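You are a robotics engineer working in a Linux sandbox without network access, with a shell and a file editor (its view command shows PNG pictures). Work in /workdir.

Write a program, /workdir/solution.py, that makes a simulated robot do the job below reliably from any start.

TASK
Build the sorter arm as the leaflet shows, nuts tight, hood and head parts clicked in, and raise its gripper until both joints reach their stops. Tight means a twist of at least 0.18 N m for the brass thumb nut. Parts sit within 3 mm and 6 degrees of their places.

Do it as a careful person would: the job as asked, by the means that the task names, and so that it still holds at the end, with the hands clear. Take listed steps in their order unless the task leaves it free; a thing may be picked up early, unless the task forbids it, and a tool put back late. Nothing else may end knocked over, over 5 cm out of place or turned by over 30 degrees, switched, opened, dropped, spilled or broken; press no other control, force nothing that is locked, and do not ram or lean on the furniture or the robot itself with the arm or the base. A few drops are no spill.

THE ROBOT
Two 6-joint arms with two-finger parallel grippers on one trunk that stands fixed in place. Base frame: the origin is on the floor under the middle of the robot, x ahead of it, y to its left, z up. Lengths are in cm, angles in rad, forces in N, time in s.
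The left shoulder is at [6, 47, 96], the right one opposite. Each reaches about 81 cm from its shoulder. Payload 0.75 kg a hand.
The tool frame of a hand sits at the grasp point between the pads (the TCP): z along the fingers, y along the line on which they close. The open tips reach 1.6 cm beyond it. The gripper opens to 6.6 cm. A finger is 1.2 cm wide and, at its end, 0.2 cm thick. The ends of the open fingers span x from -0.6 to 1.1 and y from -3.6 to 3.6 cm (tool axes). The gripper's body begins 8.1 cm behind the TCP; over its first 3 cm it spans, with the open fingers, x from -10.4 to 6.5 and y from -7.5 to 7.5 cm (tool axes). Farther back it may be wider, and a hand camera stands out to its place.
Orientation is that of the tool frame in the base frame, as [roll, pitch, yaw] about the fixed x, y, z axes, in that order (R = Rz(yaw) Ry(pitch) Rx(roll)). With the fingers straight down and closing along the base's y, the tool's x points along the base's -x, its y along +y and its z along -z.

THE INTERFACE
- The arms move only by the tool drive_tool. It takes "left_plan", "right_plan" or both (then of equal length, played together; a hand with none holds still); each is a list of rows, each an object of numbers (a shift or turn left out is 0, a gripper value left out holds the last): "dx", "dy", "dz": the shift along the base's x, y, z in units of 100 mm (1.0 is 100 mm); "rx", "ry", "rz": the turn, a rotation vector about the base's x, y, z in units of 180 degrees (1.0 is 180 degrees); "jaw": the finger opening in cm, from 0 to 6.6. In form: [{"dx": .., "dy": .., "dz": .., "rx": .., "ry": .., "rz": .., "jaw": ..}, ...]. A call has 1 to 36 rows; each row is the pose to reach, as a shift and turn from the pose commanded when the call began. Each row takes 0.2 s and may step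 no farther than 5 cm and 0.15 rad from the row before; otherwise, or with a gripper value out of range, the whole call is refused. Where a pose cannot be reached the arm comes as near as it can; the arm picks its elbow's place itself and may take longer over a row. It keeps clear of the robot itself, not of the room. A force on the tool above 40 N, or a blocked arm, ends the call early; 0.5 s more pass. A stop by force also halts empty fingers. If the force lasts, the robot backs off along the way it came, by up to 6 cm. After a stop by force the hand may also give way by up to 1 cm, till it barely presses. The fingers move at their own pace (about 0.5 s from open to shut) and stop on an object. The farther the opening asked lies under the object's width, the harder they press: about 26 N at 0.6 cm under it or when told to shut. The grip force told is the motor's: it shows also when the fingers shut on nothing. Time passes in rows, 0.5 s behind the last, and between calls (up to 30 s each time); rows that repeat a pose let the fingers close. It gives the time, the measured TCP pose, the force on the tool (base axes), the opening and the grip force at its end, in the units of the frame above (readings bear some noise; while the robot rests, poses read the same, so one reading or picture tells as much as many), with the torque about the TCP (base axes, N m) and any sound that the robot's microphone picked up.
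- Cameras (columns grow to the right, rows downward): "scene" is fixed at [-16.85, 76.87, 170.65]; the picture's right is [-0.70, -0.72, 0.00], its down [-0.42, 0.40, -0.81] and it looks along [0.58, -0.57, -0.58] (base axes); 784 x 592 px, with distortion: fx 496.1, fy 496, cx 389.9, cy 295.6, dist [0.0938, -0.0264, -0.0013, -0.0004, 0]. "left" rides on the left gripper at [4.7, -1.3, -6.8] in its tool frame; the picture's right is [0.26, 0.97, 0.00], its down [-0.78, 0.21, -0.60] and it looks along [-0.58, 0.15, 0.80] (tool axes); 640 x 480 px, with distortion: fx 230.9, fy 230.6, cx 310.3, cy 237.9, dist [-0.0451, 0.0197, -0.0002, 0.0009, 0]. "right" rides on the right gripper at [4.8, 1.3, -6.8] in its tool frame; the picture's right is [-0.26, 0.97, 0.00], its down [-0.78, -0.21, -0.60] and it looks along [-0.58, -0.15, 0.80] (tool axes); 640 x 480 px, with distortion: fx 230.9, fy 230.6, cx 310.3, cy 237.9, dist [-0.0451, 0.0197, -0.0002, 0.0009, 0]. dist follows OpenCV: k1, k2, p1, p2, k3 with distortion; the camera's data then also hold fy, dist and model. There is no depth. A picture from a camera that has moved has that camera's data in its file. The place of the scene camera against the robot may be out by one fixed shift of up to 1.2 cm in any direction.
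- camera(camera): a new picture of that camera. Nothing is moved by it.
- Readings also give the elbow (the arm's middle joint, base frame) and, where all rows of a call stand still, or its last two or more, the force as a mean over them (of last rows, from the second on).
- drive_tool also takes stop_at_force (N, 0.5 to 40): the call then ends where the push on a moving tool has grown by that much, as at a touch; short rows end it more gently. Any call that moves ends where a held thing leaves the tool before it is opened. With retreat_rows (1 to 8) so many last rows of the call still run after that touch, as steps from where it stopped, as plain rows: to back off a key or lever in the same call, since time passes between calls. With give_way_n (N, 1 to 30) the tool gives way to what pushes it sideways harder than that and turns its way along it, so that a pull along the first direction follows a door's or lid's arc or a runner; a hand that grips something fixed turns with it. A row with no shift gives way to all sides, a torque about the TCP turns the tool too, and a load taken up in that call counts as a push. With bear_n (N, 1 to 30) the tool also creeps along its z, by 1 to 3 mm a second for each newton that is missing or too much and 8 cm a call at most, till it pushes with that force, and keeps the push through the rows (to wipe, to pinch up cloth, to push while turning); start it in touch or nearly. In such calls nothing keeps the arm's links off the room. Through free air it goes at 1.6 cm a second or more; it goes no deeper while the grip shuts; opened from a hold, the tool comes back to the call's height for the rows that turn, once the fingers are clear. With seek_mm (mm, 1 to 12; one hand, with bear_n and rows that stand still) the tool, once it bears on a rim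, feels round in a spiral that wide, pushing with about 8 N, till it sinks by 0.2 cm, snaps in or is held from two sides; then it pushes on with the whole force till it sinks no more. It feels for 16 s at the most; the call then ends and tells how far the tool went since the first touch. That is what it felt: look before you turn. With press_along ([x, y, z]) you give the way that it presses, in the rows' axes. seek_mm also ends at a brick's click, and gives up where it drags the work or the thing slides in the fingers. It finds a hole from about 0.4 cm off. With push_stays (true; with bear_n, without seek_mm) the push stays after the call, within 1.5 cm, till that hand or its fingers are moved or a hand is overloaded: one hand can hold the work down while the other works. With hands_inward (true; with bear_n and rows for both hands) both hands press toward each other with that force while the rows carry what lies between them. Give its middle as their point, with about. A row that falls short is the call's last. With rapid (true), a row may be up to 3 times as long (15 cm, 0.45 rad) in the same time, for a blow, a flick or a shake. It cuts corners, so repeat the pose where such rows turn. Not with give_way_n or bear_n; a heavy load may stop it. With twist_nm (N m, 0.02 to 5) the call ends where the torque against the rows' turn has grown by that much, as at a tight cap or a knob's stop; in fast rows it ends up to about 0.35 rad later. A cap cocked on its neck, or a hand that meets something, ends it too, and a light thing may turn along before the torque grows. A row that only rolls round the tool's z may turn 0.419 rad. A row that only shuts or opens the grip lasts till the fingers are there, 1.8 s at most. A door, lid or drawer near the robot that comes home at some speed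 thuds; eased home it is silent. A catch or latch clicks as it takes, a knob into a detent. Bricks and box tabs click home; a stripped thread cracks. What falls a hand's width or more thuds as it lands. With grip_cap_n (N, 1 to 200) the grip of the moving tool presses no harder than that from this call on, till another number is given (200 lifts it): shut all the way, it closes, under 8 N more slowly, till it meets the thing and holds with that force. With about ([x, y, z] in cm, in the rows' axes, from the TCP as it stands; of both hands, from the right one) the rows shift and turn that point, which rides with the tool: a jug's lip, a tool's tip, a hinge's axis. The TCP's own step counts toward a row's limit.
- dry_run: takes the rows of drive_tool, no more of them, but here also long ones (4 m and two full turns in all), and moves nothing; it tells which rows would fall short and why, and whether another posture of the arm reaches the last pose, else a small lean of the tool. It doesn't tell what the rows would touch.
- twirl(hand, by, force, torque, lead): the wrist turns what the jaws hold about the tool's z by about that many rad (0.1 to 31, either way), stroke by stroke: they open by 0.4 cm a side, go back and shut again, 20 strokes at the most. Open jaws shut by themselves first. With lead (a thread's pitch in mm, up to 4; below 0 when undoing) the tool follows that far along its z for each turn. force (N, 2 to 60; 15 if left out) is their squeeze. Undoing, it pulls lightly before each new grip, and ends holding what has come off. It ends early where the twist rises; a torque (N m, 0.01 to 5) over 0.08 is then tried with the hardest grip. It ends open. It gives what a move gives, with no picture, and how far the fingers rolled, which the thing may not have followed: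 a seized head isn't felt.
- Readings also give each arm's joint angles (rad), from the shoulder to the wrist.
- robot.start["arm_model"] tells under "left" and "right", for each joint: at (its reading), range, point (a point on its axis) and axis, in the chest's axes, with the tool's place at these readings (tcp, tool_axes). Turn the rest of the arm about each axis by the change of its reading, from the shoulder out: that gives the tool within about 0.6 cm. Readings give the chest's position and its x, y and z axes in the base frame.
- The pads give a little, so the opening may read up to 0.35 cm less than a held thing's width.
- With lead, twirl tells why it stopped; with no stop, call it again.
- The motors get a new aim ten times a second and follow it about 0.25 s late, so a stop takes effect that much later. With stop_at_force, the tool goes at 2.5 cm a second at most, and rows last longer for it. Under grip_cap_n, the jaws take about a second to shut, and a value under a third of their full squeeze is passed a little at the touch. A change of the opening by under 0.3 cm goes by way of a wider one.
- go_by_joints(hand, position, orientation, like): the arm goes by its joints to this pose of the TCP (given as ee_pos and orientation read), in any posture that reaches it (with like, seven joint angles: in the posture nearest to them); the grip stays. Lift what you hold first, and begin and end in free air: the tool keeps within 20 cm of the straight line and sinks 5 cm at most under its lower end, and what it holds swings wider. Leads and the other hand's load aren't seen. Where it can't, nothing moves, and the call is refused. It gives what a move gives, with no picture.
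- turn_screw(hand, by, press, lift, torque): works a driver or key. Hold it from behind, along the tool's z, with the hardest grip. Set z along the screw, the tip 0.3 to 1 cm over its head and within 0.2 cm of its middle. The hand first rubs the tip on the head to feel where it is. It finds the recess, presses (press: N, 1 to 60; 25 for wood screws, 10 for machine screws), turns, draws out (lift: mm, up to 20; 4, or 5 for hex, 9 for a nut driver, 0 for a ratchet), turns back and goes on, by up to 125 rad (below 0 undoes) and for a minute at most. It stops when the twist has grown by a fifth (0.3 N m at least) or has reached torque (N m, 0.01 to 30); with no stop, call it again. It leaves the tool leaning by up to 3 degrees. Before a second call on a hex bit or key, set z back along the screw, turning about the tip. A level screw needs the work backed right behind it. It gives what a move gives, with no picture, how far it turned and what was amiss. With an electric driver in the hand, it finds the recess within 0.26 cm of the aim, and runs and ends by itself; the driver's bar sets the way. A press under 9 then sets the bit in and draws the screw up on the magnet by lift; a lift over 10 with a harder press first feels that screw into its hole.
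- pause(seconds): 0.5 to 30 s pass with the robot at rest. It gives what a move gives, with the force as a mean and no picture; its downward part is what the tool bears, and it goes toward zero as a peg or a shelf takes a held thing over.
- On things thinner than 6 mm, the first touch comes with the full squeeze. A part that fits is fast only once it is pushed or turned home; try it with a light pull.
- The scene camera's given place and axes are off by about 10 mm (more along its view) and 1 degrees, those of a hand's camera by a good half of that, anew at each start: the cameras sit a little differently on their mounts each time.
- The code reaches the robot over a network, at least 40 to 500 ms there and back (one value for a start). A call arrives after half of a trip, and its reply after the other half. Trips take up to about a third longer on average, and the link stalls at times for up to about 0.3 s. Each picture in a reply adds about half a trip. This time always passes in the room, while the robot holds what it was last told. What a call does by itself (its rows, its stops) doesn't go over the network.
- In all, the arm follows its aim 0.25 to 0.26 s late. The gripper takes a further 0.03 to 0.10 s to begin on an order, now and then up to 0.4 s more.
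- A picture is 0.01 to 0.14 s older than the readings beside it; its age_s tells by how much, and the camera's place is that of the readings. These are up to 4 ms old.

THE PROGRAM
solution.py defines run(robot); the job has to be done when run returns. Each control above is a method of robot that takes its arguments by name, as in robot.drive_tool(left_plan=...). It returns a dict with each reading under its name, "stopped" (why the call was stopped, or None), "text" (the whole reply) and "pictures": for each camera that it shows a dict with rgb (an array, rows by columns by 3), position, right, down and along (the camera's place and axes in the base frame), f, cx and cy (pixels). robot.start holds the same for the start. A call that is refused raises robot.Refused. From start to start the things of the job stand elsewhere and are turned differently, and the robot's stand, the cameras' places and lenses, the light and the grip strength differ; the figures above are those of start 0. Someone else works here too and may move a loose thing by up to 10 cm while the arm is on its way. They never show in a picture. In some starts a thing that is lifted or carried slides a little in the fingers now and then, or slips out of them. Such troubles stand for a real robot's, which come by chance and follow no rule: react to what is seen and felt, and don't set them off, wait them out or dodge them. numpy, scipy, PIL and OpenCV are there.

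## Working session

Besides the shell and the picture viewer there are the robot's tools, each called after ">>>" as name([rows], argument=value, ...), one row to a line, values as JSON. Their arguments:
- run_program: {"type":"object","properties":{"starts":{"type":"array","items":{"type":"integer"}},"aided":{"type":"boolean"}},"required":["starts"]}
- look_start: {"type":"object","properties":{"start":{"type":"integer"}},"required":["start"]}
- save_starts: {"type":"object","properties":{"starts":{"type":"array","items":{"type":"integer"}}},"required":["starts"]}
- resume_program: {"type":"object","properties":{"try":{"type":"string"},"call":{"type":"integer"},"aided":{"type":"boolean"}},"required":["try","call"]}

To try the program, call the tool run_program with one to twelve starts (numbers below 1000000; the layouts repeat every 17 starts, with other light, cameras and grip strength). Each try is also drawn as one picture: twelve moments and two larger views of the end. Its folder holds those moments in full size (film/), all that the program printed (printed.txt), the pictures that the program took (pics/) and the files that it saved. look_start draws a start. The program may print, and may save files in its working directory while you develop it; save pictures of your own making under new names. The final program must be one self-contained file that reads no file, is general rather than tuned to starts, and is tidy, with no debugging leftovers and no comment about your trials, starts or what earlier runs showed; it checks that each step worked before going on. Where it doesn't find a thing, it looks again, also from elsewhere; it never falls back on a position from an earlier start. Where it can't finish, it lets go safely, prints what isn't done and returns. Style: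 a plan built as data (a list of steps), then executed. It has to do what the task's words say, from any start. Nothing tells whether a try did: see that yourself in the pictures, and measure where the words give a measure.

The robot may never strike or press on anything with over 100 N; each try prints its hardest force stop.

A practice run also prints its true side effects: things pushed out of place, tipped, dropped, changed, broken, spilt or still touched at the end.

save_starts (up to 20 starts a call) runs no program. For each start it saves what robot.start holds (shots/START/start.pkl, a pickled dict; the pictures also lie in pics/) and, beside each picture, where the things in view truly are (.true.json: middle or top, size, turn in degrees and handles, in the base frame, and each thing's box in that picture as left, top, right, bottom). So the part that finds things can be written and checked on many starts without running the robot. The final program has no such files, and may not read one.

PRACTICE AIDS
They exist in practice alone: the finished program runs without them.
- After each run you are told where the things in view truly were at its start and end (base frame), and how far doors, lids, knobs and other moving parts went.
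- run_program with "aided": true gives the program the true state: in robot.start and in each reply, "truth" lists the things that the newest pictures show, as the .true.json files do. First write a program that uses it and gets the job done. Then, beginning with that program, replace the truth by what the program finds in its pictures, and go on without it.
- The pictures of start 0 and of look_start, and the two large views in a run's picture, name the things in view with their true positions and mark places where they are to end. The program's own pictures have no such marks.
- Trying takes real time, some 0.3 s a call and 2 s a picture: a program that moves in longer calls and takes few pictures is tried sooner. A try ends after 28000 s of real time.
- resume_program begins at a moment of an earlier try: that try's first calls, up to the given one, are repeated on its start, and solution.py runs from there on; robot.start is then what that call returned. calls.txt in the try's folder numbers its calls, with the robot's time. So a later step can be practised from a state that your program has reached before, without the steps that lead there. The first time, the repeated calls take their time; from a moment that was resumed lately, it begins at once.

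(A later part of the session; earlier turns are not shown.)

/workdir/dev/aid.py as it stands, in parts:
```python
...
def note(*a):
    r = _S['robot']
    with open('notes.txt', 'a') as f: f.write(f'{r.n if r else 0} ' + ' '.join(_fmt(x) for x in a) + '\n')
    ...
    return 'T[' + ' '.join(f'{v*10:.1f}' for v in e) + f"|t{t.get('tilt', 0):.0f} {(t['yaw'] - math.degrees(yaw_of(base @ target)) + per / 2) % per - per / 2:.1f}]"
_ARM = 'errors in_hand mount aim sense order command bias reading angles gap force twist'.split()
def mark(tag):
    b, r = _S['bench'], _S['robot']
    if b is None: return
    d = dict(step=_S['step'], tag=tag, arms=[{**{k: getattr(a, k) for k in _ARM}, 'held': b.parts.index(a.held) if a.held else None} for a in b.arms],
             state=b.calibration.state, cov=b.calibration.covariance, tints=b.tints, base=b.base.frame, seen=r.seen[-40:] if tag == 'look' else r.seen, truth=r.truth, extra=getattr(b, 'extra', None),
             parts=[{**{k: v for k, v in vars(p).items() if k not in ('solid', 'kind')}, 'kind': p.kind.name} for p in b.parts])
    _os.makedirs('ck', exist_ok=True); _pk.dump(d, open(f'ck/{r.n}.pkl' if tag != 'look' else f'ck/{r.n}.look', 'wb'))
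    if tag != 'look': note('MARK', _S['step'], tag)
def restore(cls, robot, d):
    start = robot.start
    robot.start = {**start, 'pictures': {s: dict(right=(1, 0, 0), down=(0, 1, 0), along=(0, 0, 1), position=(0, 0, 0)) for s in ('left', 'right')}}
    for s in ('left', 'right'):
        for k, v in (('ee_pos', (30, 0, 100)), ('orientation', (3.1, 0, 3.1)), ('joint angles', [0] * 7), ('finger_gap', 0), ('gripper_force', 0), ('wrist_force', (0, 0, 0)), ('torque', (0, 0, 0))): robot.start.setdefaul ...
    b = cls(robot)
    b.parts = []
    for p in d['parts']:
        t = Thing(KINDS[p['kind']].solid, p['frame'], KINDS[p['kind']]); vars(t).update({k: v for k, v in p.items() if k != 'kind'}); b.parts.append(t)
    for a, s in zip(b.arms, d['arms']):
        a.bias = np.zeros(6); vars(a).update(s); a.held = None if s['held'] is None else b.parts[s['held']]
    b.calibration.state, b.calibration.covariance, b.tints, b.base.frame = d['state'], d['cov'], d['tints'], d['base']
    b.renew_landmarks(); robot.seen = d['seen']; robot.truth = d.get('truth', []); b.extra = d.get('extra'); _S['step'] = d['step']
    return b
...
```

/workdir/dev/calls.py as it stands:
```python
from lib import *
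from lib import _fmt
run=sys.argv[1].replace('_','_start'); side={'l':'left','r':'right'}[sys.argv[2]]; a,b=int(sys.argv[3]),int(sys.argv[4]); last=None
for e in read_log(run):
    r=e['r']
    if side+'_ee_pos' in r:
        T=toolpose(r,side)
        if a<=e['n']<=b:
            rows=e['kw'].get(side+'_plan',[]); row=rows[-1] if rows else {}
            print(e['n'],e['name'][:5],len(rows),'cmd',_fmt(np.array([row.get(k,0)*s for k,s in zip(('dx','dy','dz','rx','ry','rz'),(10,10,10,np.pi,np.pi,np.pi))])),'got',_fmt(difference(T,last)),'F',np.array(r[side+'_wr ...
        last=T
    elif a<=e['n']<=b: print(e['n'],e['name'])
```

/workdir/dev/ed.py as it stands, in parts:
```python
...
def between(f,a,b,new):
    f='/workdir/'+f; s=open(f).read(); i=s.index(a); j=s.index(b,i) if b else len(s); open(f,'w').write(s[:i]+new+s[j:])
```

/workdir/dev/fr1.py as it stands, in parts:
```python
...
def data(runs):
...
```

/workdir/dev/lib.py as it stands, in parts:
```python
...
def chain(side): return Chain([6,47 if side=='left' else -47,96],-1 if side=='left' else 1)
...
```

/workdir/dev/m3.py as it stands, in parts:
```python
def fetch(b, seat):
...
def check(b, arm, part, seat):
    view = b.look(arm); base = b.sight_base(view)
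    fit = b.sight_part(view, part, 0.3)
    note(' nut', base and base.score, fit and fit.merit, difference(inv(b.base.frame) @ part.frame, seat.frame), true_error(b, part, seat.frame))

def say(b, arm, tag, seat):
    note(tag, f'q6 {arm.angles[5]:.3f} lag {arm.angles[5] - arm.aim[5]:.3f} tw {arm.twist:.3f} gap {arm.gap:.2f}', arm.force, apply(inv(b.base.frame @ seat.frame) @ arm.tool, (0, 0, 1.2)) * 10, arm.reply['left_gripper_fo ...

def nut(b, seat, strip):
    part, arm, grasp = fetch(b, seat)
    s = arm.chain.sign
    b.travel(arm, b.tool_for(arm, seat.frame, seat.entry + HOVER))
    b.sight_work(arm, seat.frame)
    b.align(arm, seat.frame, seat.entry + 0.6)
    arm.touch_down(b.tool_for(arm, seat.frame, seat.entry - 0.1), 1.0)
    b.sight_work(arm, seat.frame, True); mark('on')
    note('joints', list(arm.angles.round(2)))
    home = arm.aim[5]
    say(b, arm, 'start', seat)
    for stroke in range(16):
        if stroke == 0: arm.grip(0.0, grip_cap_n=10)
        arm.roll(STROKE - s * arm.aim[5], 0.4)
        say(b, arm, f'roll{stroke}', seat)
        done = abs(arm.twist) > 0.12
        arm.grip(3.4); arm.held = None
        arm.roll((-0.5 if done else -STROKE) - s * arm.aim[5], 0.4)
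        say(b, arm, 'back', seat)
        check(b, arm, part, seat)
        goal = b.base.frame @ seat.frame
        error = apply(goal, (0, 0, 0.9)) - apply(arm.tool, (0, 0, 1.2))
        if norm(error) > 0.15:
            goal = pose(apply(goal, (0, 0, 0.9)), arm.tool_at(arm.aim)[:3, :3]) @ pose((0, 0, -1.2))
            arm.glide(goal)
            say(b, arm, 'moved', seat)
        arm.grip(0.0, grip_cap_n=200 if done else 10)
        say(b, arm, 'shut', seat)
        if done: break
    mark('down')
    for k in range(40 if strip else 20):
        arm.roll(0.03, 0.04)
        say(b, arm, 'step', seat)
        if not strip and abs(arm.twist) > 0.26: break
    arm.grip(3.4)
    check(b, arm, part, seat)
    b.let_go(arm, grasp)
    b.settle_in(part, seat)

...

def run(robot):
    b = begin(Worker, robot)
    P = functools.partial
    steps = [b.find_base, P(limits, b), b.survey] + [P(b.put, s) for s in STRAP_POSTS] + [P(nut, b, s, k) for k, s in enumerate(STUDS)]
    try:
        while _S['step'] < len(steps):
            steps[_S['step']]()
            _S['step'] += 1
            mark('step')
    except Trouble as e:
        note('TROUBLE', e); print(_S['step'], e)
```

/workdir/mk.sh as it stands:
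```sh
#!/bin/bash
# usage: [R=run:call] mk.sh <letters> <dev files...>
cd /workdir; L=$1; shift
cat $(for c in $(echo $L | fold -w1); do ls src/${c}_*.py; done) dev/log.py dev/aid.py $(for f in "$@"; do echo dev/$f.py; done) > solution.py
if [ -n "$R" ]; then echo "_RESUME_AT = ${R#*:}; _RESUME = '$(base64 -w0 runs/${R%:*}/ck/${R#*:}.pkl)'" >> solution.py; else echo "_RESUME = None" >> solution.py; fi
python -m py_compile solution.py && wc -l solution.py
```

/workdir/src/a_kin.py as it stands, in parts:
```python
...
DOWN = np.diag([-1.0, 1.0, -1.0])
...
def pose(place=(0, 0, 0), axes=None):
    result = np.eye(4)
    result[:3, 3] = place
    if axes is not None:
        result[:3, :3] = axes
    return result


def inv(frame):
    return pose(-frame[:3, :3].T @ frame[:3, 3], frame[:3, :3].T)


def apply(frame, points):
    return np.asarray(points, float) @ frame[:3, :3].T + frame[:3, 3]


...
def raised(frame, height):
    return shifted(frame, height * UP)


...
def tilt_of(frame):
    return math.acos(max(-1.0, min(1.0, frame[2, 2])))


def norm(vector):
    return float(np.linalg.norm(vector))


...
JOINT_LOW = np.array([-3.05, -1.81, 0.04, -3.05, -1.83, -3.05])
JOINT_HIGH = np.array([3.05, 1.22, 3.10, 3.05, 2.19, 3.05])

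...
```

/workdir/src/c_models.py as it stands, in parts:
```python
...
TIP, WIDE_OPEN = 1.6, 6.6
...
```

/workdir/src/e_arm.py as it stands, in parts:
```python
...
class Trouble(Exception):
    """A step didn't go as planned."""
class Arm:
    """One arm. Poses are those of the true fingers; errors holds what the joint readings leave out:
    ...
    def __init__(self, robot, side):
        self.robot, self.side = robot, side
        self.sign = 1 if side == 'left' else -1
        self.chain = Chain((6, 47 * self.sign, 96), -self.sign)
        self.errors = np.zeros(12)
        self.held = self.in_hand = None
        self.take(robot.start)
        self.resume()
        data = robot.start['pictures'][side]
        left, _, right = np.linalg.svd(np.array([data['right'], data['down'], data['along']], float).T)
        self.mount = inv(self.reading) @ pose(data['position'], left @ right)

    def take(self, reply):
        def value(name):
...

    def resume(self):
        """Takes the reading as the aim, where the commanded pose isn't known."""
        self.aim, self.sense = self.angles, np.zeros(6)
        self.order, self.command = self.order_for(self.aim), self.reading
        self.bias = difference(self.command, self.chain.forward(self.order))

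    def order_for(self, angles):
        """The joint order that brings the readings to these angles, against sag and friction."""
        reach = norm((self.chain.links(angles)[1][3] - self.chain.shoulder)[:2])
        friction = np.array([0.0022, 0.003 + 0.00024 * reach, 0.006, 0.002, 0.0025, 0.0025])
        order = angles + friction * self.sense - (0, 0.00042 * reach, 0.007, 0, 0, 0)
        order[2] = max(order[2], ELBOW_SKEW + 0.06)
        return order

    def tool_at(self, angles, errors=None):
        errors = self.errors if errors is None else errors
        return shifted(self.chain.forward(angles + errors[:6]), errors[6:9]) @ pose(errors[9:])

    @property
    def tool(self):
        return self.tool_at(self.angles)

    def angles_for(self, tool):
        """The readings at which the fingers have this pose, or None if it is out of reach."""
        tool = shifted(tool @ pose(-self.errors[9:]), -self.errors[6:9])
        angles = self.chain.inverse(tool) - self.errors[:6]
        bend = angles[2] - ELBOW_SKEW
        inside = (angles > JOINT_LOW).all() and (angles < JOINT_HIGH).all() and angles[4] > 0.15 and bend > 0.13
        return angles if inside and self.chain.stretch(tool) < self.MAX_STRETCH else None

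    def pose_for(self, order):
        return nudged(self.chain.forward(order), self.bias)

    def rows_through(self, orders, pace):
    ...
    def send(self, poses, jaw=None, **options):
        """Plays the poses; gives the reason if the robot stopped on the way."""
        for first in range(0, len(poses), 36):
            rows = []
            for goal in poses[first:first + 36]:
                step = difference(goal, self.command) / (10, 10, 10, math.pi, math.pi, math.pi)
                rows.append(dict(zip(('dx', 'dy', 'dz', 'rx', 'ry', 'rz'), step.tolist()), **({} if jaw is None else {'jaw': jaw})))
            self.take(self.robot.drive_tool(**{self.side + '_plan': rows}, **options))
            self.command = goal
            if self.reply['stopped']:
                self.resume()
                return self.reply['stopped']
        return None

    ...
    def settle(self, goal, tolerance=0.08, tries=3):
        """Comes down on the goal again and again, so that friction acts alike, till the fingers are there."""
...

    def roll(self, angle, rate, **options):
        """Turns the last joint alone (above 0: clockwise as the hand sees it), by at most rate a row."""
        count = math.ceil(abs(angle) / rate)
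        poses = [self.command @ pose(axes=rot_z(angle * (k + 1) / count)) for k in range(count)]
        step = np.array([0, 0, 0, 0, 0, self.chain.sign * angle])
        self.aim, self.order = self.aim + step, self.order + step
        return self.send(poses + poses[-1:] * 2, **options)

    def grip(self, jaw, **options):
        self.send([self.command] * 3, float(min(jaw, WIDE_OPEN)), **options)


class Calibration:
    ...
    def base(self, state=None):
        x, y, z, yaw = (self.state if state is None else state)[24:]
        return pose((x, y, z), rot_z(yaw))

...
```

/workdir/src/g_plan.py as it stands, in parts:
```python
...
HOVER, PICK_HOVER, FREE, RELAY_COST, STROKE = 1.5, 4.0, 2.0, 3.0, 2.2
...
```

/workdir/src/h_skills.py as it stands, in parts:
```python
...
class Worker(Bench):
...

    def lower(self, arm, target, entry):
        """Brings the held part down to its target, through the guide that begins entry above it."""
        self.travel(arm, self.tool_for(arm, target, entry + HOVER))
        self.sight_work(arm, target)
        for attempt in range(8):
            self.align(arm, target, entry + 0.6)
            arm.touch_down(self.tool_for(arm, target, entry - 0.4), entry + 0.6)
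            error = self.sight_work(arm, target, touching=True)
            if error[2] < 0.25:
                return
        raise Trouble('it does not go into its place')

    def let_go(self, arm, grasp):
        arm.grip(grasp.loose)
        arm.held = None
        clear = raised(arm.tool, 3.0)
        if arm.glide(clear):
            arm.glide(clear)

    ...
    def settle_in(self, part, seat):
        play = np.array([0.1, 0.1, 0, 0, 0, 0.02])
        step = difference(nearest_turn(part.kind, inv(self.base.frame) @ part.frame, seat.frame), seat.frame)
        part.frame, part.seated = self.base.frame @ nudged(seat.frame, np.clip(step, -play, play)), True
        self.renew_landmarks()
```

```bash
cd /workdir; cut -c1-420 runs/016_start16/notes.txt; cd dev; python calls.py 015_5 l 50 57
```

```text
0 start 0.00 [37.04 19.26 100.24] [730, 212, 1487, -1, 1458, 726] 0.01
1 anchored 0.80 [37.03 19.23 100.24] [729, 212, 1487, 2, 1458, 727] 0.02
1 .2, -0.8, 0.1] / right_torque: [0.0, 0.02, -0.01] / right_finger_gap: 6.59 / right_gripper_force: 0.2 / right_joint angles: [0.929, 0.391, 0.0, 1.127, -0.002, 1.641, 0.923] / right_elbow: [15.94, -33.52, 121.47] / chest position: [0.0, -0.01, 96.0] / chest axes: [[1.0, 0.0, 0.0], [0.0, 1.0, 0.0], [0.0, 0.0, 1.0]]
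3 there 4.60 [39.91 30.07 108.07] [464, 67, 1419, -2, 1654, 466] -0.00
3 [0.5 -0.4 -0.6|-0.0 0.1 -0.1]
4 fwd 7.10 [39.94 30.06 107.98] [463, 65, 1425, 0, 1647, -2201] 0.01
5 back 10.30 [39.87 30.09 108.06] [464, 65, 1422, -1, 1653, 2195] -0.00
6 fwd 13.70 [39.84 30.13 108.10] [463, 64, 1422, -2, 1655, -2196] 0.00
7 back 17.00 [39.86 30.08 108.20] [464, 63, 1419, 0, 1655, 2196] -0.02
7 ["left joints allow a turn about the tool's z of: [5.236, -0.873]"]
9    ! stopped in row 2 (left hand): the force on the tool changed by as much as was asked; the commanded pose now lies on the row's line, as far along as the tool got
9 stop stopped in row 2 (left hand): the force on the tool changed by as much as was asked; the commanded pose now lies on the row's line, as far along as the tool got 20.10 [39.95 30.10 108.11] [462, 62, 1424, 0, 1646, 196] -0.00
10 down 21.40 [39.93 30.10 106.08] [462, 54, 1502, 1, 1571, 196] 0.02
10 [0.8 -0.4 -8.0|0.7 1.3 0.0]
11 fwd 23.70 [39.61 30.35 106.49] [453, 62, 1478, 14, 1618, -2197] -0.03
12 back 27.00 [39.54 30.28 106.51] [476, 56, 1485, -25, 1610, 2212] -0.02
13 fwd 30.30 [39.54 30.20 106.54] [454, 61, 1478, 19, 1617, -2203] 0.05
14 back 33.60 [39.66 30.44 106.48] [470, 57, 1485, -25, 1608, 2203] -0.01
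16 there 39.00 [54.36 23.80 100.00] [449, 714, 680, -4, 1751, 447] 0.01
16 [0.9 -0.8 -7.6|0.4 1.3 0.0]
17 fwd 41.40 [54.59 23.78 99.90] [439, 782, 560, 19, 1838, -2202] 0.01
18 back 44.80 [54.58 23.93 99.92] [453, 761, 597, -26, 1813, 2200] 0.00
19 fwd 48.10 [54.55 23.76 99.89] [439, 783, 557, 21, 1841, -2203] 0.01
20 back 51.40 [54.58 23.96 100.02] [452, 765, 587, -25, 1820, 2197] 0.04
20 ["left joints allow a turn about the tool's z of: [5.236, -0.698]"]
22    ! stopped in row 1 (left hand): the force on the tool changed by as much as was asked; the commanded pose now lies on the row's line, as far along as the tool got
22 stop stopped in row 1 (left hand): the force on the tool changed by as much as was asked; the commanded pose now lies on the row's line, as far along as the tool got 54.50 [54.63 23.62 98.09] [449, 737, 703, -2, 1721, 203] -0.01
23 down 55.80 [54.41 23.72 96.30] [449, 701, 828, -2, 1622, 202] 0.00
23 [1.2 -0.5 -15.9|0.9 1.8 0.0]
24 fwd 58.30 [54.66 24.03 97.63] [432, 782, 636, 24, 1785, -2205] 0.04
25 back 61.60 [54.53 24.00 97.56] [458, 740, 716, -42, 1724, 2203] 0.03
26 fwd 64.90 [54.56 23.95 97.57] [435, 772, 658, 22, 1771, -2207] -0.01
27 back 68.20 [54.50 23.97 97.59] [459, 737, 722, -43, 1719, 2202] -0.02
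50 drive 2 cmd [0.1 0.0 -4.0|0.0 -0.0 0.0] got [0.1 -0.4 -2.7|-0.1 -0.1 -0.1] F [ 1.  -1.   2.5] g 1.69  
51 drive 2 cmd [0.1 0.0 -4.0|0.0 -0.0 0.0] got [0.7 -0.1 -0.3|-0.5 0.1 0.1] F [1.2 0.3 7.3] g 1.69  
52 camera
53 drive 3 cmd [0.0 0.0 0.0|0.0 0.0 0.0] got [-1.2 1.6 -6.5|0.5 0.4 -0.1] F [-6.1  3.1  0.2] g 2.39  
54 drive 6 cmd [1.3 0.7 52.1|-1.0 -1.4 -0.3] got [0.1 0.2 38.2|-0.1 -0.4 -0.2] F [-1.6  0.3 -0.7] g 2.39  
55 camera
56 drive 35 cmd [-55.0 315.3 -115.0|6.2 -57.3 -169.5] got [-52.5 313.0 -94.5|2.2 -55.5 -170.5] F [ 0.5 -0.2  0.7] g 3.09  
57 camera
```

View /workdir/v/a.png

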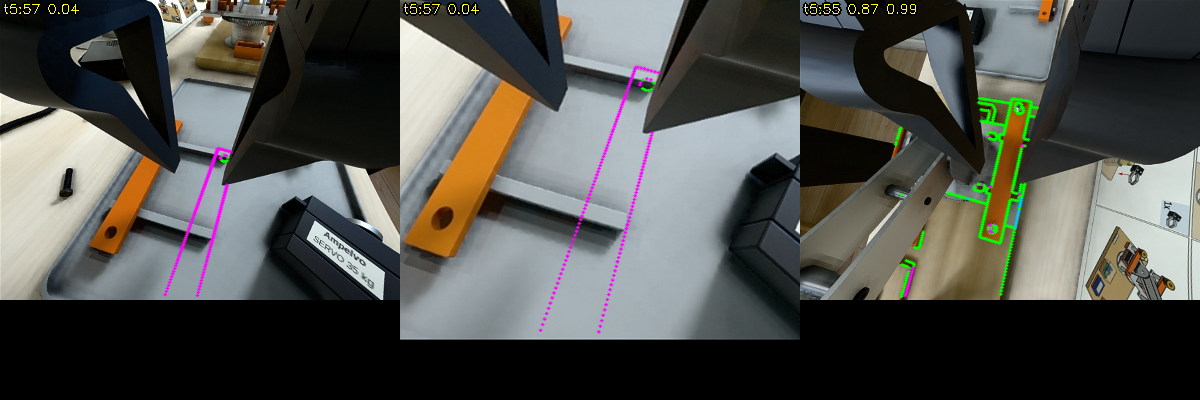

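```bash
cd /workdir; python - <<'E'
from dev.ed import sub, between
sub('src/a_kin.py',"JOINT_HIGH = np.array([3.05, 1.22, 3.10,","JOINT_HIGH = np.array([3.05, 1.22, 2.68,")
f='src/e_arm.py'
sub(f,'''        self.take(robot.start)
        self.resume()
''','''        self.bias = np.zeros(6)
        self.take(robot.start)
        self.aim = self.order = self.sense = self.command = None
''')
sub(f,'''        self.mount = inv(self.reading) @ pose(data['position'], left @ right)
''','''        self.mount = inv(self.reading) @ pose(data['position'], left @ right)
        self.relax()
''')
between(f,"    def resume(self):","    def order_for(",'''    def relax(self):
        """Lets the arm rest where it is without pushing, and fixes the commanded pose there."""
        self.aim, self.sense = self.angles, np.zeros(6)
        self.order = self.order_for(self.aim)
        self.command = self.pose_for(self.order)
        try:
            self.take(self.robot.go_by_joints(
                hand=self.side, position=self.command[:3, 3].tolist(), like=self.reply[f'{self.side}_joint angles'],
                orientation=Rotation.from_matrix(self.command[:3, :3]).as_euler('xyz').tolist()))
            fixed = not self.reply['stopped']
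        except self.robot.Refused:
            fixed = False
        if not fixed:
            self.command = self.reading

''')
sub(f,'''            if self.reply['stopped']:
                self.resume()
                return self.reply['stopped']
''','''            stopped = self.reply['stopped'] or 'hand out of reach' in self.reply['text'] and f'the {self.side} arm fell short'
            if stopped:
                self.relax()
                return stopped
''')
sub(f,'''    def grip(self, jaw, **options):
        self.send([self.command] * 3, float(min(jaw, WIDE_OPEN)), **options)
''','''    def grip(self, jaw, squeeze=200):
        self.send([self.command] * 3, float(min(jaw, WIDE_OPEN)), grip_cap_n=squeeze)
''')
sub(f,'''    def roll(self, angle, rate, **options):
        """Turns the last joint alone (above 0: clockwise as the hand sees it), by at most rate a row."""
        count = math.ceil(abs(angle) / rate)
''','''    @property
    def rolled(self):
        return self.chain.sign * self.aim[5]

    def roll(self, angle, **options):
        """Turns the last joint alone (above 0: clockwise as the hand sees it)."""
        count = int(abs(angle) / 0.4) + 1
''')
f='src/h_skills.py'
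sub(f,'''    def lower(self, arm, target, entry):''','''    def lower(self, arm, target, entry, play=0.3):''')
sub(f,"            if error[2] < 0.25:\n","            if error[2] < 0.25 and norm(error[:2]) < play:\n")
sub(f,'''        arm.grip(grasp.loose)
        arm.held = None
        clear''','''        arm.relax()
        arm.grip(grasp.loose)
        arm.held = None
        clear''')
sub('dev/aid.py',"    b = cls(robot)\n    b.parts = []","    relax, Arm.relax = Arm.relax, lambda s: None\n    b = cls(robot); Arm.relax = relax\n    b.parts = []")
sub('dev/aid.py',"gap force twist'","gap force twist reply'")
sub('dev/aid.py',"{**{k: getattr(a, k) for k in _ARM}, 'held'","{**{k: getattr(a, k) for k in _ARM}, 'reply': {k: v for k, v in a.reply.items() if k not in ('pictures', 'truth')}, 'held'")
E
python - <<'E'
from dev.ed import sub, between
f='dev/m3.py'
between(f,"def nut(b, seat, strip):","def run(robot):",'''def nut(b, seat, strip):
    part, arm, grasp = fetch(b, seat)
    b.lower(arm, raised(seat.frame, 0.55), 0.1, 0.14)
    mark('on')
    note('joints', arm.angles.round(2).tolist(), [l for l in arm.reply['text'].split('\\n') if 'allow' in l])
    say(b, arm, 'start', seat)
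    for stroke in range(16):
        arm.roll(STROKE - arm.rolled)
        say(b, arm, f'roll{stroke}', seat)
        done = abs(arm.twist) > 0.12
        if stroke == 0: arm.relax()
        arm.grip(3.5); arm.held = None
        arm.roll((-0.5 if done else -STROKE) - arm.rolled)
        say(b, arm, 'back', seat)
        check(b, arm, part, seat)
        tip = apply(b.base.frame @ seat.frame, (0, 0, 1.0 + 1.2 * math.sin(tilt_of(arm.tool @ pose(axes=DOWN)))))
        error = tip - apply(arm.tool, (0, 0, 1.2))
        if norm(error) > 0.2:
            arm.settle(pose(tip, arm.tool_at(arm.aim)[:3, :3]) @ pose((0, 0, -1.2)), 0.1, 2); arm.relax()
            say(b, arm, 'moved', seat)
        arm.grip(0.0, 200 if done else 10)
        say(b, arm, 'shut', seat)
        if arm.gap < 2: raise Trouble('lost')
        if done: break
    mark('down')
    for k in range(40 if strip else 20):
        arm.roll(0.03)
        say(b, arm, 'step', seat)
        if not strip and abs(arm.twist) > 0.26: break
    arm.grip(3.5)
    check(b, arm, part, seat)
    b.let_go(arm, grasp)
    b.settle_in(part, seat)

''')
sub(f,"P(limits, b), ","")
E
./mk.sh abcdefgh m3
```

```text
1769 solution.py
```

>>> run_program(starts=[16,1,11], aided=true)

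```text
start 16: the program ran to its end; ended at 593 s after 337 calls; force stops 0; side effects: none; picture: runs/017_start16/film.png
truly, at the start (base frame, cm): sorter arm base middle [36.5, 6.1, 81.4], turned -90.0 degrees; large servo middle [39.4, 32.8, 76.6], turned -12.0 degrees; servo strap middle [39.1, 44.5, 76.5], turned -90.0 degrees; large servo middle [30.9, 35.5, 76.6], turned 90.0 degrees; servo strap middle [44.1, 44.5, 76.5], turned -90.0 degrees; turret servo middle [31.6, -18.6, 78.4], turned -113.0 degrees; servo board middle [43.8, -18.6, 76.9], turned 0.0 degrees; battery pack middle [29.9, -28.5, 76.4], turned -90.0 degrees; brass thumb nut middle [30.0, 56.2, 75.7], turned 150.0 degrees; brass thumb nut middle [23.5, 44.2, 75.7], turned 134.0 degrees; board hood middle [38.4, -31.7, 76.9], turned 52.0 degrees; wrist servo middle [24.8, -15.9, 76.6], turned -25.0 degrees; wrist camera middle [39.5, -50.4, 77.2], turned 111.0 degrees; claw gripper middle [29.7, -42.4, 76.5], turned -108.0 degrees; upper arm middle [37.5, 10.2, 89.7], turned to -0.0 degrees (shut 0.0, open 30.0); forearm middle [37.5, -1.8, 87.8], turned to -0.0 degrees (shut 0.0, open 25.0)
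truly, at the end (base frame, cm): sorter arm base middle [38.2, 4.9, 81.4], turned -93.0 degrees; large servo middle [39.4, 32.8, 76.6], turned -12.0 degrees; servo strap middle [33.9, 13.8, 85.1], turned 87.0 degrees; large servo middle [30.9, 35.5, 76.6], turned 90.0 degrees; servo strap middle [45.5, 13.3, 85.1], turned 87.0 degrees; turret servo middle [31.6, -18.6, 78.4], turned -113.0 degrees; servo board middle [43.8, -18.6, 76.9], turned 0.0 degrees; battery pack middle [29.9, -28.5, 76.4], turned -90.0 degrees; brass thumb nut middle [34.1, 19.1, 86.1], turned -159.0 degrees; brass thumb nut middle [45.7, 18.5, 86.1], turned -146.0 degrees; board hood middle [38.4, -31.7, 76.9], turned 52.0 degrees; wrist servo middle [24.8, -15.9, 76.6], turned -25.0 degrees; wrist camera middle [39.5, -50.4, 77.2], turned 111.0 degrees; claw gripper middle [29.7, -42.4, 76.5], turned -108.0 degrees; upper arm middle [39.4, 9.0, 89.7], turned to -0.0 degrees (shut 0.0, open 30.0); forearm middle [38.9, -3.0, 87.8], turned to -0.0 degrees (shut 0.0, open 25.0)
truly, parts that move: upper arm turns from 0 (shut) to 30 (open) degrees: -0 at the start, -0 to -0 on the way, -0 at the end; forearm turns from 0 (shut) to 25 (open) degrees: -0 at the start, -0 to -0 on the way, -0 at the end

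start 1: the program ran to its end; ended at 346 s after 169 calls; force stops 0; side effects: none; picture: runs/017_start1/film.png
truly, at the start (base frame, cm): sorter arm base middle [51.5, 6.1, 81.4], turned -90.0 degrees; large servo middle [47.1, 48.6, 76.6], turned -32.0 degrees; servo strap middle [53.7, 44.5, 76.5], turned -90.0 degrees; large servo middle [45.5, 35.5, 76.6], turned 90.0 degrees; servo strap middle [58.7, 44.5, 76.5], turned -90.0 degrees; turret servo middle [46.5, -20.0, 78.4], turned -90.0 degrees; servo board middle [57.0, -21.3, 77.0], turned -90.0 degrees; battery pack middle [48.4, -28.1, 76.4], turned 53.0 degrees; brass thumb nut middle [58.3, 34.2, 76.1], turned 162.0 degrees; board hood middle [57.3, -30.5, 76.9], turned -90.0 degrees; wrist servo middle [38.9, -31.7, 76.6], turned 146.0 degrees; wrist camera middle [48.9, -46.4, 77.2], turned -101.0 degrees; claw gripper middle [48.7, -37.6, 76.5], turned -90.0 degrees; forearm middle [52.5, -1.8, 87.8], turned to -0.0 degrees (shut 0.0, open 25.0); upper arm middle [52.5, 10.2, 89.7], turned to -0.0 degrees (shut 0.0, open 30.0); cream head tray middle [51.5, -29.5, 75.6], turned -90.0 degrees
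truly, at the end (base frame, cm): sorter arm base middle [52.5, 6.2, 81.4], turned -93.0 degrees; large servo middle [47.1, 48.6, 76.6], turned -32.0 degrees; servo strap middle [58.1, 14.9, 85.1], turned -114.0 degrees; large servo middle [45.5, 35.5, 76.6], turned 90.0 degrees; servo strap middle [48.2, 15.1, 85.1], turned 87.0 degrees; turret servo middle [46.5, -20.0, 78.4], turned -90.0 degrees; servo board middle [57.0, -21.3, 77.0], turned -90.0 degrees; battery pack middle [48.4, -28.1, 76.4], turned 53.0 degrees; brass thumb nut middle [60.1, 19.7, 86.1], turned 151.0 degrees; brass thumb nut middle [54.4, 54.6, 75.9], turned 22.0 degrees; board hood middle [57.3, -30.5, 76.9], turned -90.0 degrees; wrist servo middle [38.9, -31.7, 76.6], turned 146.0 degrees; wrist camera middle [48.9, -46.4, 77.2], turned -101.0 degrees; claw gripper middle [48.7, -37.6, 76.5], turned -90.0 degrees; upper arm middle [53.8, 10.2, 89.7], turned to -0.0 degrees (shut 0.0, open 30.0); vented controller lid middle [70.9, 27.8, 78.4], turned -61.0 degrees
truly, parts that move: forearm turns from 0 (shut) to 25 (open) degrees: -0 at the start, -0 to -0 on the way, -0 at the end; upper arm turns from 0 (shut) to 30 (open) degrees: -0 at the start, -0 to -0 on the way, -0 at the end
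4 lost

start 11: the program ran to its end; ended at 384 s after 225 calls; force stops 0; side effects: arm nut1 is still touched; picture: runs/017_start11/film.png
truly, at the start (base frame, cm): sorter arm base middle [51.5, 1.1, 81.4], turned -90.0 degrees; large servo middle [46.7, 41.7, 76.6], turned -90.0 degrees; servo strap middle [54.1, 39.5, 76.5], turned -90.0 degrees; large servo middle [45.9, 32.0, 76.6], turned 166.0 degrees; servo strap middle [59.1, 39.5, 76.5], turned -90.0 degrees; turret servo middle [47.5, -21.8, 78.4], turned -90.0 degrees; servo board middle [56.5, -24.0, 77.0], turned -91.0 degrees; battery pack middle [44.3, -31.0, 76.4], turned -91.0 degrees; brass thumb nut middle [53.1, 27.5, 76.1], turned -90.0 degrees; brass thumb nut middle [49.4, 53.8, 75.7], turned 68.0 degrees; board hood middle [49.7, -55.6, 76.5], turned -102.0 degrees; wrist servo middle [55.3, -34.0, 77.0], turned 104.0 degrees; wrist camera middle [56.9, -50.9, 77.2], turned 104.0 degrees; forearm middle [52.5, -6.8, 87.8], turned to -0.0 degrees (shut 0.0, open 25.0); upper arm middle [52.5, 5.2, 89.7], turned to -0.0 degrees (shut 0.0, open 30.0); grey servo tray middle [51.5, 35.5, 75.6], turned -90.0 degrees
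truly, at the end (base frame, cm): sorter arm base middle [53.4, 0.4, 81.4], turned -95.0 degrees; large servo middle [46.7, 41.7, 76.6], turned -90.0 degrees; servo strap middle [59.5, 8.9, 84.3], turned -110.0 degrees; large servo middle [45.9, 32.0, 76.6], turned 166.0 degrees; servo strap middle [49.4, 9.4, 85.1], turned 85.0 degrees; turret servo middle [47.5, -21.8, 78.4], turned -90.0 degrees; servo board middle [56.5, -24.0, 77.0], turned -91.0 degrees; battery pack middle [44.3, -31.0, 76.4], turned -91.0 degrees; brass thumb nut middle [49.7, 14.7, 86.1], turned 127.0 degrees; board hood middle [49.7, -55.6, 76.5], turned -102.0 degrees; wrist servo middle [55.3, -34.0, 77.0], turned 104.0 degrees; wrist camera middle [56.9, -50.9, 77.2], turned 104.0 degrees; claw gripper middle [48.0, -40.1, 76.5], turned -91.0 degrees; upper arm middle [54.7, 4.4, 89.7], turned to -0.0 degrees (shut 0.0, open 30.0); forearm middle [53.8, -7.5, 87.8], turned to -0.0 degrees (shut 0.0, open 25.0); grey servo tray middle [51.5, 35.5, 75.6], turned -90.0 degrees
truly, parts that move: forearm turns from 0 (shut) to 25 (open) degrees: -0 at the start, -0 to -0 on the way, -0 at the end; upper arm turns from 0 (shut) to 30 (open) degrees: -0 at the start, -0 to -0 on the way, -0 at the end; controller power button slides from 0 (shut) to 2 (open) mm: -0 at the start, -0 to -0 on the way, -0 at the end
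5 lost
```

```bash
cd /workdir; sed -n '/MARK 4 step/,$p' runs/017_start16/notes.txt | grep -v " shut " | cut -c1-130 | sed 's/ step q6/ s/' | head -150
```

```text
74 MARK 4 step
74 thumb nut left -0/6 0.13 
82  at [0.3 -0.2 1.5|0.0 0.4 -0.2]
83  gap -0.09
85  held 0.70 [-1.9 0.4 0.9|-0.4 2.0 0.0] -0.12
85 MARK 4 held
87   see 0.86 0.57 [-1.9 -0.7 16.2|-0.3 2.3 -0.7] T[-1.0 -0.2 17.0|t2 3.0] F1
91   see 0.86 0.61 [-0.7 0.5 8.2|0.1 -0.8 0.3] T[0.0 0.8 9.0|t1 4.0] F1
93   touch 0.86 0.64 [-0.2 -0.2 -0.5|-0.4 1.0 -0.2] T[1.0 -0.2 0.0|t0 2.0] F5
93 MARK 4 on
93 joints [0.58, 0.44, 1.58, 0.1, 1.09, 2.18] ["left joints allow a turn about the tool's z of: [5.236, -0.873]"]
93 start q6 2.182 lag -0.005 tw 0.041 gap 2.41 [-1.80 2.10 5.20] [0.20 0.26 11.44] 32.50
94 roll0 q6 -2.190 lag 0.010 tw 0.028 gap 2.39 [1.70 -0.10 2.60] [0.02 -0.59 8.16] 33.00
97 back q6 2.195 lag -0.005 tw -0.033 gap 3.50 [1.50 -0.90 -0.10] [0.28 1.70 10.16] 0.10
98  nut 0.85 0.58 [0.4 0.0 5.3|0.0 0.1 -0.1] T[1.0 -0.2 5.5|t0 -4.0]
100 moved q6 2.206 lag 0.002 tw 0.023 gap 3.50 [-1.00 0.30 -0.30] [0.42 0.14 13.01] 0.10
102 roll1 q6 -2.188 lag 0.012 tw 0.045 gap 2.53 [-0.20 0.90 -0.40] [-0.22 -1.50 14.20] 8.80
104 back q6 2.195 lag -0.005 tw -0.036 gap 3.53 [-0.80 0.50 0.00] [2.39 -0.15 14.33] 0.10
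105  nut 0.86 0.59 [0.8 0.1 5.1|0.0 -0.0 -0.2] T[1.0 -0.2 4.5|t0 -4.0]
108 moved q6 2.195 lag 0.001 tw 0.003 gap 3.53 [0.10 0.10 0.20] [-1.19 -0.13 11.36] 0.20
110 roll2 q6 -2.193 lag 0.007 tw 0.031 gap 2.51 [1.10 -0.30 -0.20] [0.44 -1.98 11.78] 9.30
112 back q6 2.190 lag -0.010 tw 0.017 gap 3.51 [0.20 1.00 0.50] [-0.15 0.56 12.77] 0.00
113  nut 0.85 0.60 [1.2 0.2 4.8|0.0 0.0 -0.1] T[1.0 -0.2 3.5|t0 -5.0]
115 roll3 q6 -2.197 lag 0.003 tw 0.051 gap 2.51 [0.10 0.20 0.50] [0.23 -1.57 12.66] 10.70
117 back q6 2.197 lag -0.003 tw 0.025 gap 3.53 [0.50 0.70 0.60] [-0.37 0.87 12.75] 0.00
118  nut 0.85 0.56 [1.3 0.2 4.4|0.1 0.0 0.1] T[1.0 -0.2 3.5|t0 -4.0]
120 roll4 q6 -2.190 lag 0.010 tw 0.034 gap 2.51 [0.50 -1.10 0.80] [-0.24 -0.73 13.11] 9.80
122 back q6 2.203 lag 0.003 tw 0.006 gap 3.56 [0.90 0.00 -0.10] [0.02 0.82 13.10] 0.00
123  nut 0.86 0.57 [1.3 0.2 3.7|0.0 0.0 0.1] T[1.0 -0.2 2.5|t0 -3.0]
124 moved q6 2.204 lag 0.001 tw -0.030 gap 3.56 [1.20 0.70 -1.10] [0.05 0.93 13.20] 0.10
126 roll5 q6 -2.193 lag 0.007 tw 0.048 gap 2.50 [-0.70 1.90 0.20] [-0.04 -1.16 14.08] 10.00
128 back q6 2.188 lag -0.012 tw 0.011 gap 3.51 [0.00 0.20 -0.80] [0.56 1.01 14.59] 0.10
129  nut 0.85 0.57 [1.3 0.2 3.2|0.0 0.0 0.1] T[1.0 -0.2 1.5|t0 -4.0]
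131 moved q6 2.200 lag 0.000 tw -0.019 gap 3.51 [1.40 -0.20 0.60] [0.31 0.26 11.58] 0.10
133 roll6 q6 -2.190 lag 0.010 tw 0.038 gap 2.55 [0.70 0.00 0.70] [-0.27 -1.29 11.99] 9.00
135 back q6 2.196 lag -0.004 tw -0.033 gap 3.54 [-0.30 -0.70 -0.40] [0.30 0.28 12.09] 0.00
136  nut 0.84 0.55 [1.6 0.2 2.7|0.0 0.0 0.1] T[1.0 -0.2 1.5|t0 -3.0]
138 roll7 q6 -2.190 lag 0.010 tw 0.032 gap 2.53 [0.40 0.10 1.30] [-0.32 -0.58 12.65] 10.10
140 back q6 2.201 lag 0.001 tw 0.017 gap 3.51 [-1.00 -0.90 -0.90] [-0.37 1.31 12.95] 0.10
141  nut 0.86 0.54 [1.3 0.2 1.9|0.0 0.0 0.1] T[1.0 -0.2 0.5|t0 -3.0]
143 roll8 q6 -2.184 lag 0.016 tw 0.131 gap 2.53 [1.60 -0.50 0.10] [-0.56 -0.34 12.45] 10.50
145 back q6 0.491 lag -0.009 tw 0.005 gap 3.56 [-0.60 -0.10 0.20] [1.74 1.13 13.04] 0.10
146  nut 0.90 0.67 [0.3 0.2 0.2|0.0 -0.2 0.2] T[1.0 -0.2 -0.5|t0 -5.0]
149 moved q6 0.497 lag -0.002 tw 0.016 gap 3.56 [2.40 -0.20 -1.00] [0.23 -0.32 11.25] 0.00
150 MARK 4 down
151 s 0.498 lag 0.029 tw 0.131 gap 2.50 [-1.60 0.40 -0.40] [0.42 -0.31 11.35] 33.00
152 s 0.467 lag 0.028 tw 0.185 gap 2.50 [-0.40 -0.50 1.50] [0.36 -0.32 11.35] 32.40
153 s 0.435 lag 0.026 tw 0.170 gap 2.50 [0.10 -1.40 0.20] [0.42 -0.34 11.36] 33.30
154 s 0.409 lag 0.029 tw 0.241 gap 2.50 [-1.30 -0.30 0.50] [0.45 -0.37 11.35] 33.30
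155 s 0.387 lag 0.037 tw 0.203 gap 2.50 [0.10 -1.40 0.30] [0.37 -0.37 11.36] 33.50
156 s 0.356 lag 0.037 tw 0.293 gap 2.50 [1.30 -2.50 0.40] [0.31 -0.39 11.36] 32.80
158  nut 0.75 0.82 [0.5 0.6 -0.6|0.0 -0.1 0.3] T[1.0 -0.2 -0.5|t0 -4.0]
161 MARK 5 step
161 thumb nut left -0/0 0.07 
168  at [-0.7 0.0 -0.2|-0.1 -0.3 0.2]
169  gap -0.15
171  held 0.68 [-0.6 0.2 1.3|-0.3 0.8 0.0] -0.15
171 MARK 5 held
173   see 0.76 0.69 [0.1 -1.6 16.7|-0.2 0.5 -0.1] T[2.0 -0.8 18.0|t1 -5.0] F1
177   see 0.78 0.67 [-1.2 -0.2 5.4|-0.1 -1.0 0.4] T[1.0 0.2 7.0|t2 -4.0] F1
179   touch 0.84 0.63 [-0.9 -0.1 -1.2|-0.9 0.1 0.2] T[1.0 -0.8 0.0|t0 -4.0] F7
179 MARK 5 on
179 joints [0.81, 0.22, 1.91, -0.02, 1.05, 2.47] ["left joints allow a turn about the tool's z of: [5.411, -0.524]"]
179 start q6 2.466 lag -0.000 tw 0.034 gap 2.39 [-3.30 3.10 7.40] [-1.12 -0.78 13.19] 32.80
180 roll0 q6 -2.184 lag 0.016 tw 0.057 gap 2.40 [-2.10 3.20 5.30] [-0.04 -2.11 11.32] 32.80
183 back q6 2.197 lag -0.003 tw 0.010 gap 3.52 [0.10 1.30 -1.10] [-1.32 -0.59 11.87] 0.10
184  nut 0.69 0.61 [-0.1 0.2 4.5|-0.1 0.2 0.2] T[1.0 -0.8 5.5|t0 -1.0]
187 moved q6 2.207 lag 0.000 tw -0.028 gap 3.52 [-0.90 0.60 -0.30] [0.59 -1.29 11.64] 0.10
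189 roll1 q6 -2.195 lag 0.005 tw 0.069 gap 2.47 [0.80 0.50 -0.60] [0.26 -0.67 11.80] 10.00
191 back q6 2.195 lag -0.005 tw 0.031 gap 3.45 [1.60 0.40 0.00] [1.10 -0.35 12.15] 0.20
192  nut 0.67 0.60 [-0.1 0.2 3.8|-0.0 0.1 0.3] T[1.0 -0.8 4.5|t0 -1.0]
195 moved q6 2.198 lag 0.000 tw -0.010 gap 3.45 [-0.60 -0.20 -0.30] [-0.22 -1.16 10.75] 0.10
197 roll2 q6 -2.195 lag 0.005 tw 0.009 gap 2.49 [2.50 -1.30 0.10] [-0.02 -0.26 10.62] 9.90
199 back q6 2.190 lag -0.010 tw 0.038 gap 3.47 [0.10 -0.50 -0.20] [0.33 0.49 10.77] 0.00
200  nut 0.67 0.61 [0.1 0.1 3.4|-0.0 0.0 0.2] T[1.0 -0.8 3.5|t0 -3.0]
202 roll3 q6 -2.189 lag 0.011 tw 0.038 gap 2.46 [2.40 -1.70 -0.30] [-0.11 -0.04 10.53] 9.80
204 back q6 2.199 lag -0.001 tw -0.042 gap 3.48 [0.80 -1.30 -0.70] [-1.47 -0.54 10.85] 0.20
205  nut 0.68 0.56 [0.3 0.1 2.9|-0.1 0.1 0.1] T[1.0 -0.8 3.5|t0 -3.0]
207 roll4 q6 -2.192 lag 0.008 tw 0.059 gap 2.54 [0.20 0.40 0.80] [0.19 -1.58 11.02] 8.80
209 back q6 2.197 lag -0.003 tw 0.020 gap 3.54 [-0.10 0.30 0.20] [-0.70 -0.39 11.27] 0.10
210  nut 0.67 0.56 [0.3 0.1 2.2|-0.1 0.1 0.0] T[1.0 -0.8 2.5|t0 0.0]
212 roll5 q6 -2.197 lag 0.003 tw 0.019 gap 2.55 [1.90 -0.60 0.40] [-0.04 -0.81 10.86] 9.20
214 back q6 2.192 lag -0.008 tw -0.021 gap 3.55 [0.80 -1.60 -0.10] [-0.08 0.39 11.13] 0.00
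215  nut 0.67 0.55 [0.2 0.1 1.5|-0.1 0.1 0.1] T[1.0 -0.8 1.5|t0 -2.0]
217 roll6 q6 -2.196 lag 0.004 tw 0.040 gap 2.45 [1.70 -0.40 -0.60] [-0.07 -0.40 10.79] 9.20
219 back q6 2.200 lag 0.000 tw 0.009 gap 3.50 [0.50 -0.80 -0.50] [-0.47 0.15 11.24] 0.10
220  nut 0.69 0.57 [0.4 0.1 1.1|-0.0 0.1 0.2] T[1.0 0.2 1.5|t0 -2.0]
222 roll7 q6 -2.194 lag 0.006 tw 0.001 gap 2.51 [1.20 1.00 0.80] [0.48 -1.05 11.09] 8.60
224 back q6 2.192 lag -0.008 tw -0.069 gap 3.49 [-0.90 0.60 -0.50] [0.29 -0.38 11.24] 0.00
225  nut 0.65 0.56 [0.4 0.2 0.2|-0.1 0.1 0.1] T[1.0 0.2 0.5|t0 -4.0]
227 roll8 q6 -2.190 lag 0.010 tw 0.063 gap 2.10 [9.30 -5.40 -0.50] [-0.99 7.61 12.49] 9.80
229 back q6 2.198 lag -0.002 tw -0.017 gap 3.50 [0.30 -0.70 0.30] [-0.70 0.52 11.47] 0.10
230  nut 0.68 0.56 [0.5 0.1 -0.1|-0.1 0.1 -0.1] T[1.0 0.2 -0.5|t0 -5.0]
232    ! stopped in row 8 (left hand): the held thing left the tool; the commanded pose is now the measured one
233 roll9 q6 -0.129 lag -0.000 tw -0.010 gap 0.02 [0.10 1.10 -0.70] [-10.76 -8.21 10.98] 15.40
235 back q6 2.155 lag -0.045 tw -0.375 gap 3.50 [-4.20 -12.60 -1.30] [7.87 -25.67 11.58] 0.00
236  nut 0.85 0.77 [0.1 0.8 0.2|-0.1 0.0 0.1] T[0.0 0.2 -0.5|t0 3.0]
238 moved q6 2.202 lag 0.001 tw -0.007 gap 3.50 [-0.80 0.30 -0.40] [0.56 0.52 9.07] 0.10
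240    ! stopped in row 8 (left hand): the held thing left the tool; the commanded pose is now the measured one
241 roll10 q6 0.020 lag -0.002 tw -0.045 gap 0.01 [-0.90 -0.40 -0.20] [-3.05 -13.40 10.88] 15.50
243 back q6 2.164 lag -0.036 tw -0.295 gap 3.51 [-2.60 -9.70 -1.80] [7.79 -23.65 11.79] 0.60
244  nut 0.85 0.61 [0.2 1.3 -0.4|-0.2 0.1 0.5] T[-0.2 0.7 -0.5|t0 2.0]
247 moved q6 2.176 lag -0.001 tw -0.001 gap 3.50 [2.20 -1.30 0.10] [-0.84 1.71 10.01] 0.10
249    ! stopped in row 8 (left hand): the held thing left the tool; the commanded pose is now the measured one
250 roll11 q6 -0.206 lag 0.002 tw -0.019 gap 0.00 [0.20 -0.10 -0.70] [-5.25 -11.09 12.53] 15.00
252 back q6 2.173 lag -0.027 tw -0.219 gap 3.48 [-3.20 -10.10 -1.10] [7.32 -24.44 13.78] 0.10
253  nut 0.83 0.61 [-0.5 1.9 -1.2|-0.3 0.2 1.0] T[0.6 0.3 -0.5|t0 2.0]
256 moved q6 2.186 lag 0.001 tw -0.026 gap 3.48 [0.50 -1.20 0.10] [-0.16 0.76 10.61] 0.20
258    ! stopped in row 8 (left hand): the held thing left the tool; the commanded pose is now the measured one
259 roll12 q6 -0.252 lag 0.004 tw -0.027 gap 0.00 [-0.20 0.10 -0.60] [-6.13 -10.24 14.25] 15.00
261 back q6 2.181 lag -0.019 tw -0.221 gap 3.48 [-1.30 -8.90 -0.50] [6.48 -21.88 16.63] 0.10
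262  nut 0.82 0.77 [-1.5 2.3 -2.0|-0.2 0.3 1.7] T[0.3 0.8 -0.5|t0 0.0]
265 moved q6 2.191 lag -0.001 tw -0.013 gap 3.51 [1.40 -0.90 0.20] [-0.35 -0.61 12.42] 0.00
267 roll13 q6 -2.186 lag 0.014 tw 0.113 gap 0.93 [11.00 -6.20 -2.90] [-5.41 10.69 13.18] 3.90
269 back q6 2.196 lag -0.004 tw -0.039 gap 3.55 [0.70 -0.90 0.50] [-0.03 -1.91 11.72] 0.10
270  nut 0.83 0.60 [-1.0 0.7 -0.9|-0.4 0.3 2.0] T[0.6 0.3 -0.5|t0 -2.0]
273 moved q6 2.211 lag -0.002 tw -0.013 gap 3.55 [0.20 0.90 -0.80] [1.13 -0.07 13.75] 0.10
275    ! stopped in row 8 (left hand): the held thing left the tool; the commanded pose is now the measured one
276 roll14 q6 -0.055 lag 0.002 tw -0.017 gap 0.01 [1.50 -1.20 -0.10] [-2.74 -14.81 17.11] 22.00
278 back q6 2.163 lag -0.037 tw -0.309 gap 3.58 [-0.20 -10.50 -4.50] [9.01 -24.34 17.09] 2.40
279  nut 0.78 0.78 [-1.5 1.5 -1.3|-0.1 0.1 2.3] T[-0.4 1.3 -0.5|t0 -4.0]
282 moved q6 2.183 lag 0.000 tw 0.000 gap 3.51 [-0.50 1.20 -1.00] [-1.12 -0.30 12.51] 0.20
284    ! stopped in row 8 (left hand): the held thing left the tool; the commanded pose is now the measured one
285 roll15 q6 -0.066 lag 0.000 tw 0.012 gap 0.00 [0.50 0.40 -1.50] [-3.10 -15.23 17.76] 13.00
287 back q6 2.171 lag -0.029 tw -0.287 gap 3.57 [0.70 -10.80 -3.90] [9.77 -24.46 17.76] 2.60
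288  nut 0.67 0.71 [-2.7 1.6 -2.5|-0.1 0.1 2.8] T[1.3 -0.1 -0.5|t0 4.0]
290 moved q6 2.185 lag 0.002 tw -0.019 gap 3.51 [2.00 -1.90 0.40] [0.96 0.16 13.51] 0.00
291 MARK 5 down
292 s 2.163 lag 0.010 tw 0.024 gap 2.67 [2.70 -1.70 -0.30] [1.22 2.02 13.29] 7.60
293 s 2.130 lag 0.007 tw 0.002 gap 2.67 [2.70 -2.70 -0.20] [0.93 2.04 13.48] 9.40
294 s 2.102 lag 0.009 tw 0.019 gap 2.61 [2.70 -2.60 -0.50] [0.86 2.19 13.46] 9.10
295 s 2.073 lag 0.011 tw 0.001 gap 2.60 [3.20 -0.40 0.60] [0.76 2.12 13.55] 9.00
296 s 2.043 lag 0.011 tw 0.029 gap 2.60 [2.60 -0.50 -0.10] [0.80 1.85 13.64] 8.80
297 s 2.022 lag 0.019 tw 0.047 gap 2.60 [4.50 -2.20 -0.20] [0.63 1.98 13.63] 8.50
298 s 1.982 lag 0.010 tw 0.033 gap 2.65 [0.70 0.10 -0.40] [0.36 2.20 13.81] 8.40
299 s 1.964 lag 0.022 tw 0.082 gap 2.59 [4.40 -2.20 0.20] [0.34 2.51 13.80] 8.80
300 s 1.935 lag 0.023 tw 0.063 gap 2.59 [2.70 -2.00 0.40] [0.27 2.53 13.89] 8.50
301 s 1.905 lag 0.022 tw 0.090 gap 2.59 [4.20 -1.80 0.00] [0.44 2.46 13.87] 9.50
302 s 1.878 lag 0.026 tw 0.085 gap 2.60 [5.00 -2.30 0.20] [0.47 2.50 13.96] 9.30
303 s 1.847 lag 0.024 tw 0.128 gap 2.65 [1.50 0.80 0.60] [0.83 2.32 14.05] 10.10
304 s 1.812 lag 0.020 tw 0.106 gap 2.65 [1.50 0.00 -0.90] [1.07 2.22 14.03] 10.10
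305 s 1.785 lag 0.023 tw 0.111 gap 2.66 [1.10 -2.10 -0.60] [1.32 2.04 14.12] 10.00
306 s 1.756 lag 0.023 tw 0.106 gap 2.66 [1.10 -0.60 0.50] [1.68 1.75 14.10] 10.10
307 s 1.713 lag 0.010 tw 0.024 gap 2.65 [1.80 -0.80 -0.70] [2.25 1.09 13.98] 9.60
308 s 1.682 lag 0.010 tw 0.038 gap 2.64 [0.10 -0.80 -0.20] [2.51 0.69 13.96] 9.00
309 s 1.651 lag 0.008 tw 0.014 gap 2.60 [-0.90 0.20 0.10] [2.85 0.39 13.95] 8.20
310 s 1.626 lag 0.014 tw 0.033 gap 2.59 [-0.30 -0.40 -0.50] [3.02 0.02 13.94] 7.70
311 s 1.600 lag 0.017 tw 0.085 gap 2.59 [-1.30 0.10 0.20] [3.25 -0.28 14.23] 7.50
312 s 1.572 lag 0.019 tw 0.106 gap 2.59 [-1.00 -0.20 0.20] [3.52 -0.67 14.22] 10.30
313 s 1.533 lag 0.010 tw 0.028 gap 2.03 [-3.10 -1.20 1.80] [7.04 -5.08 14.70] 8.50
```

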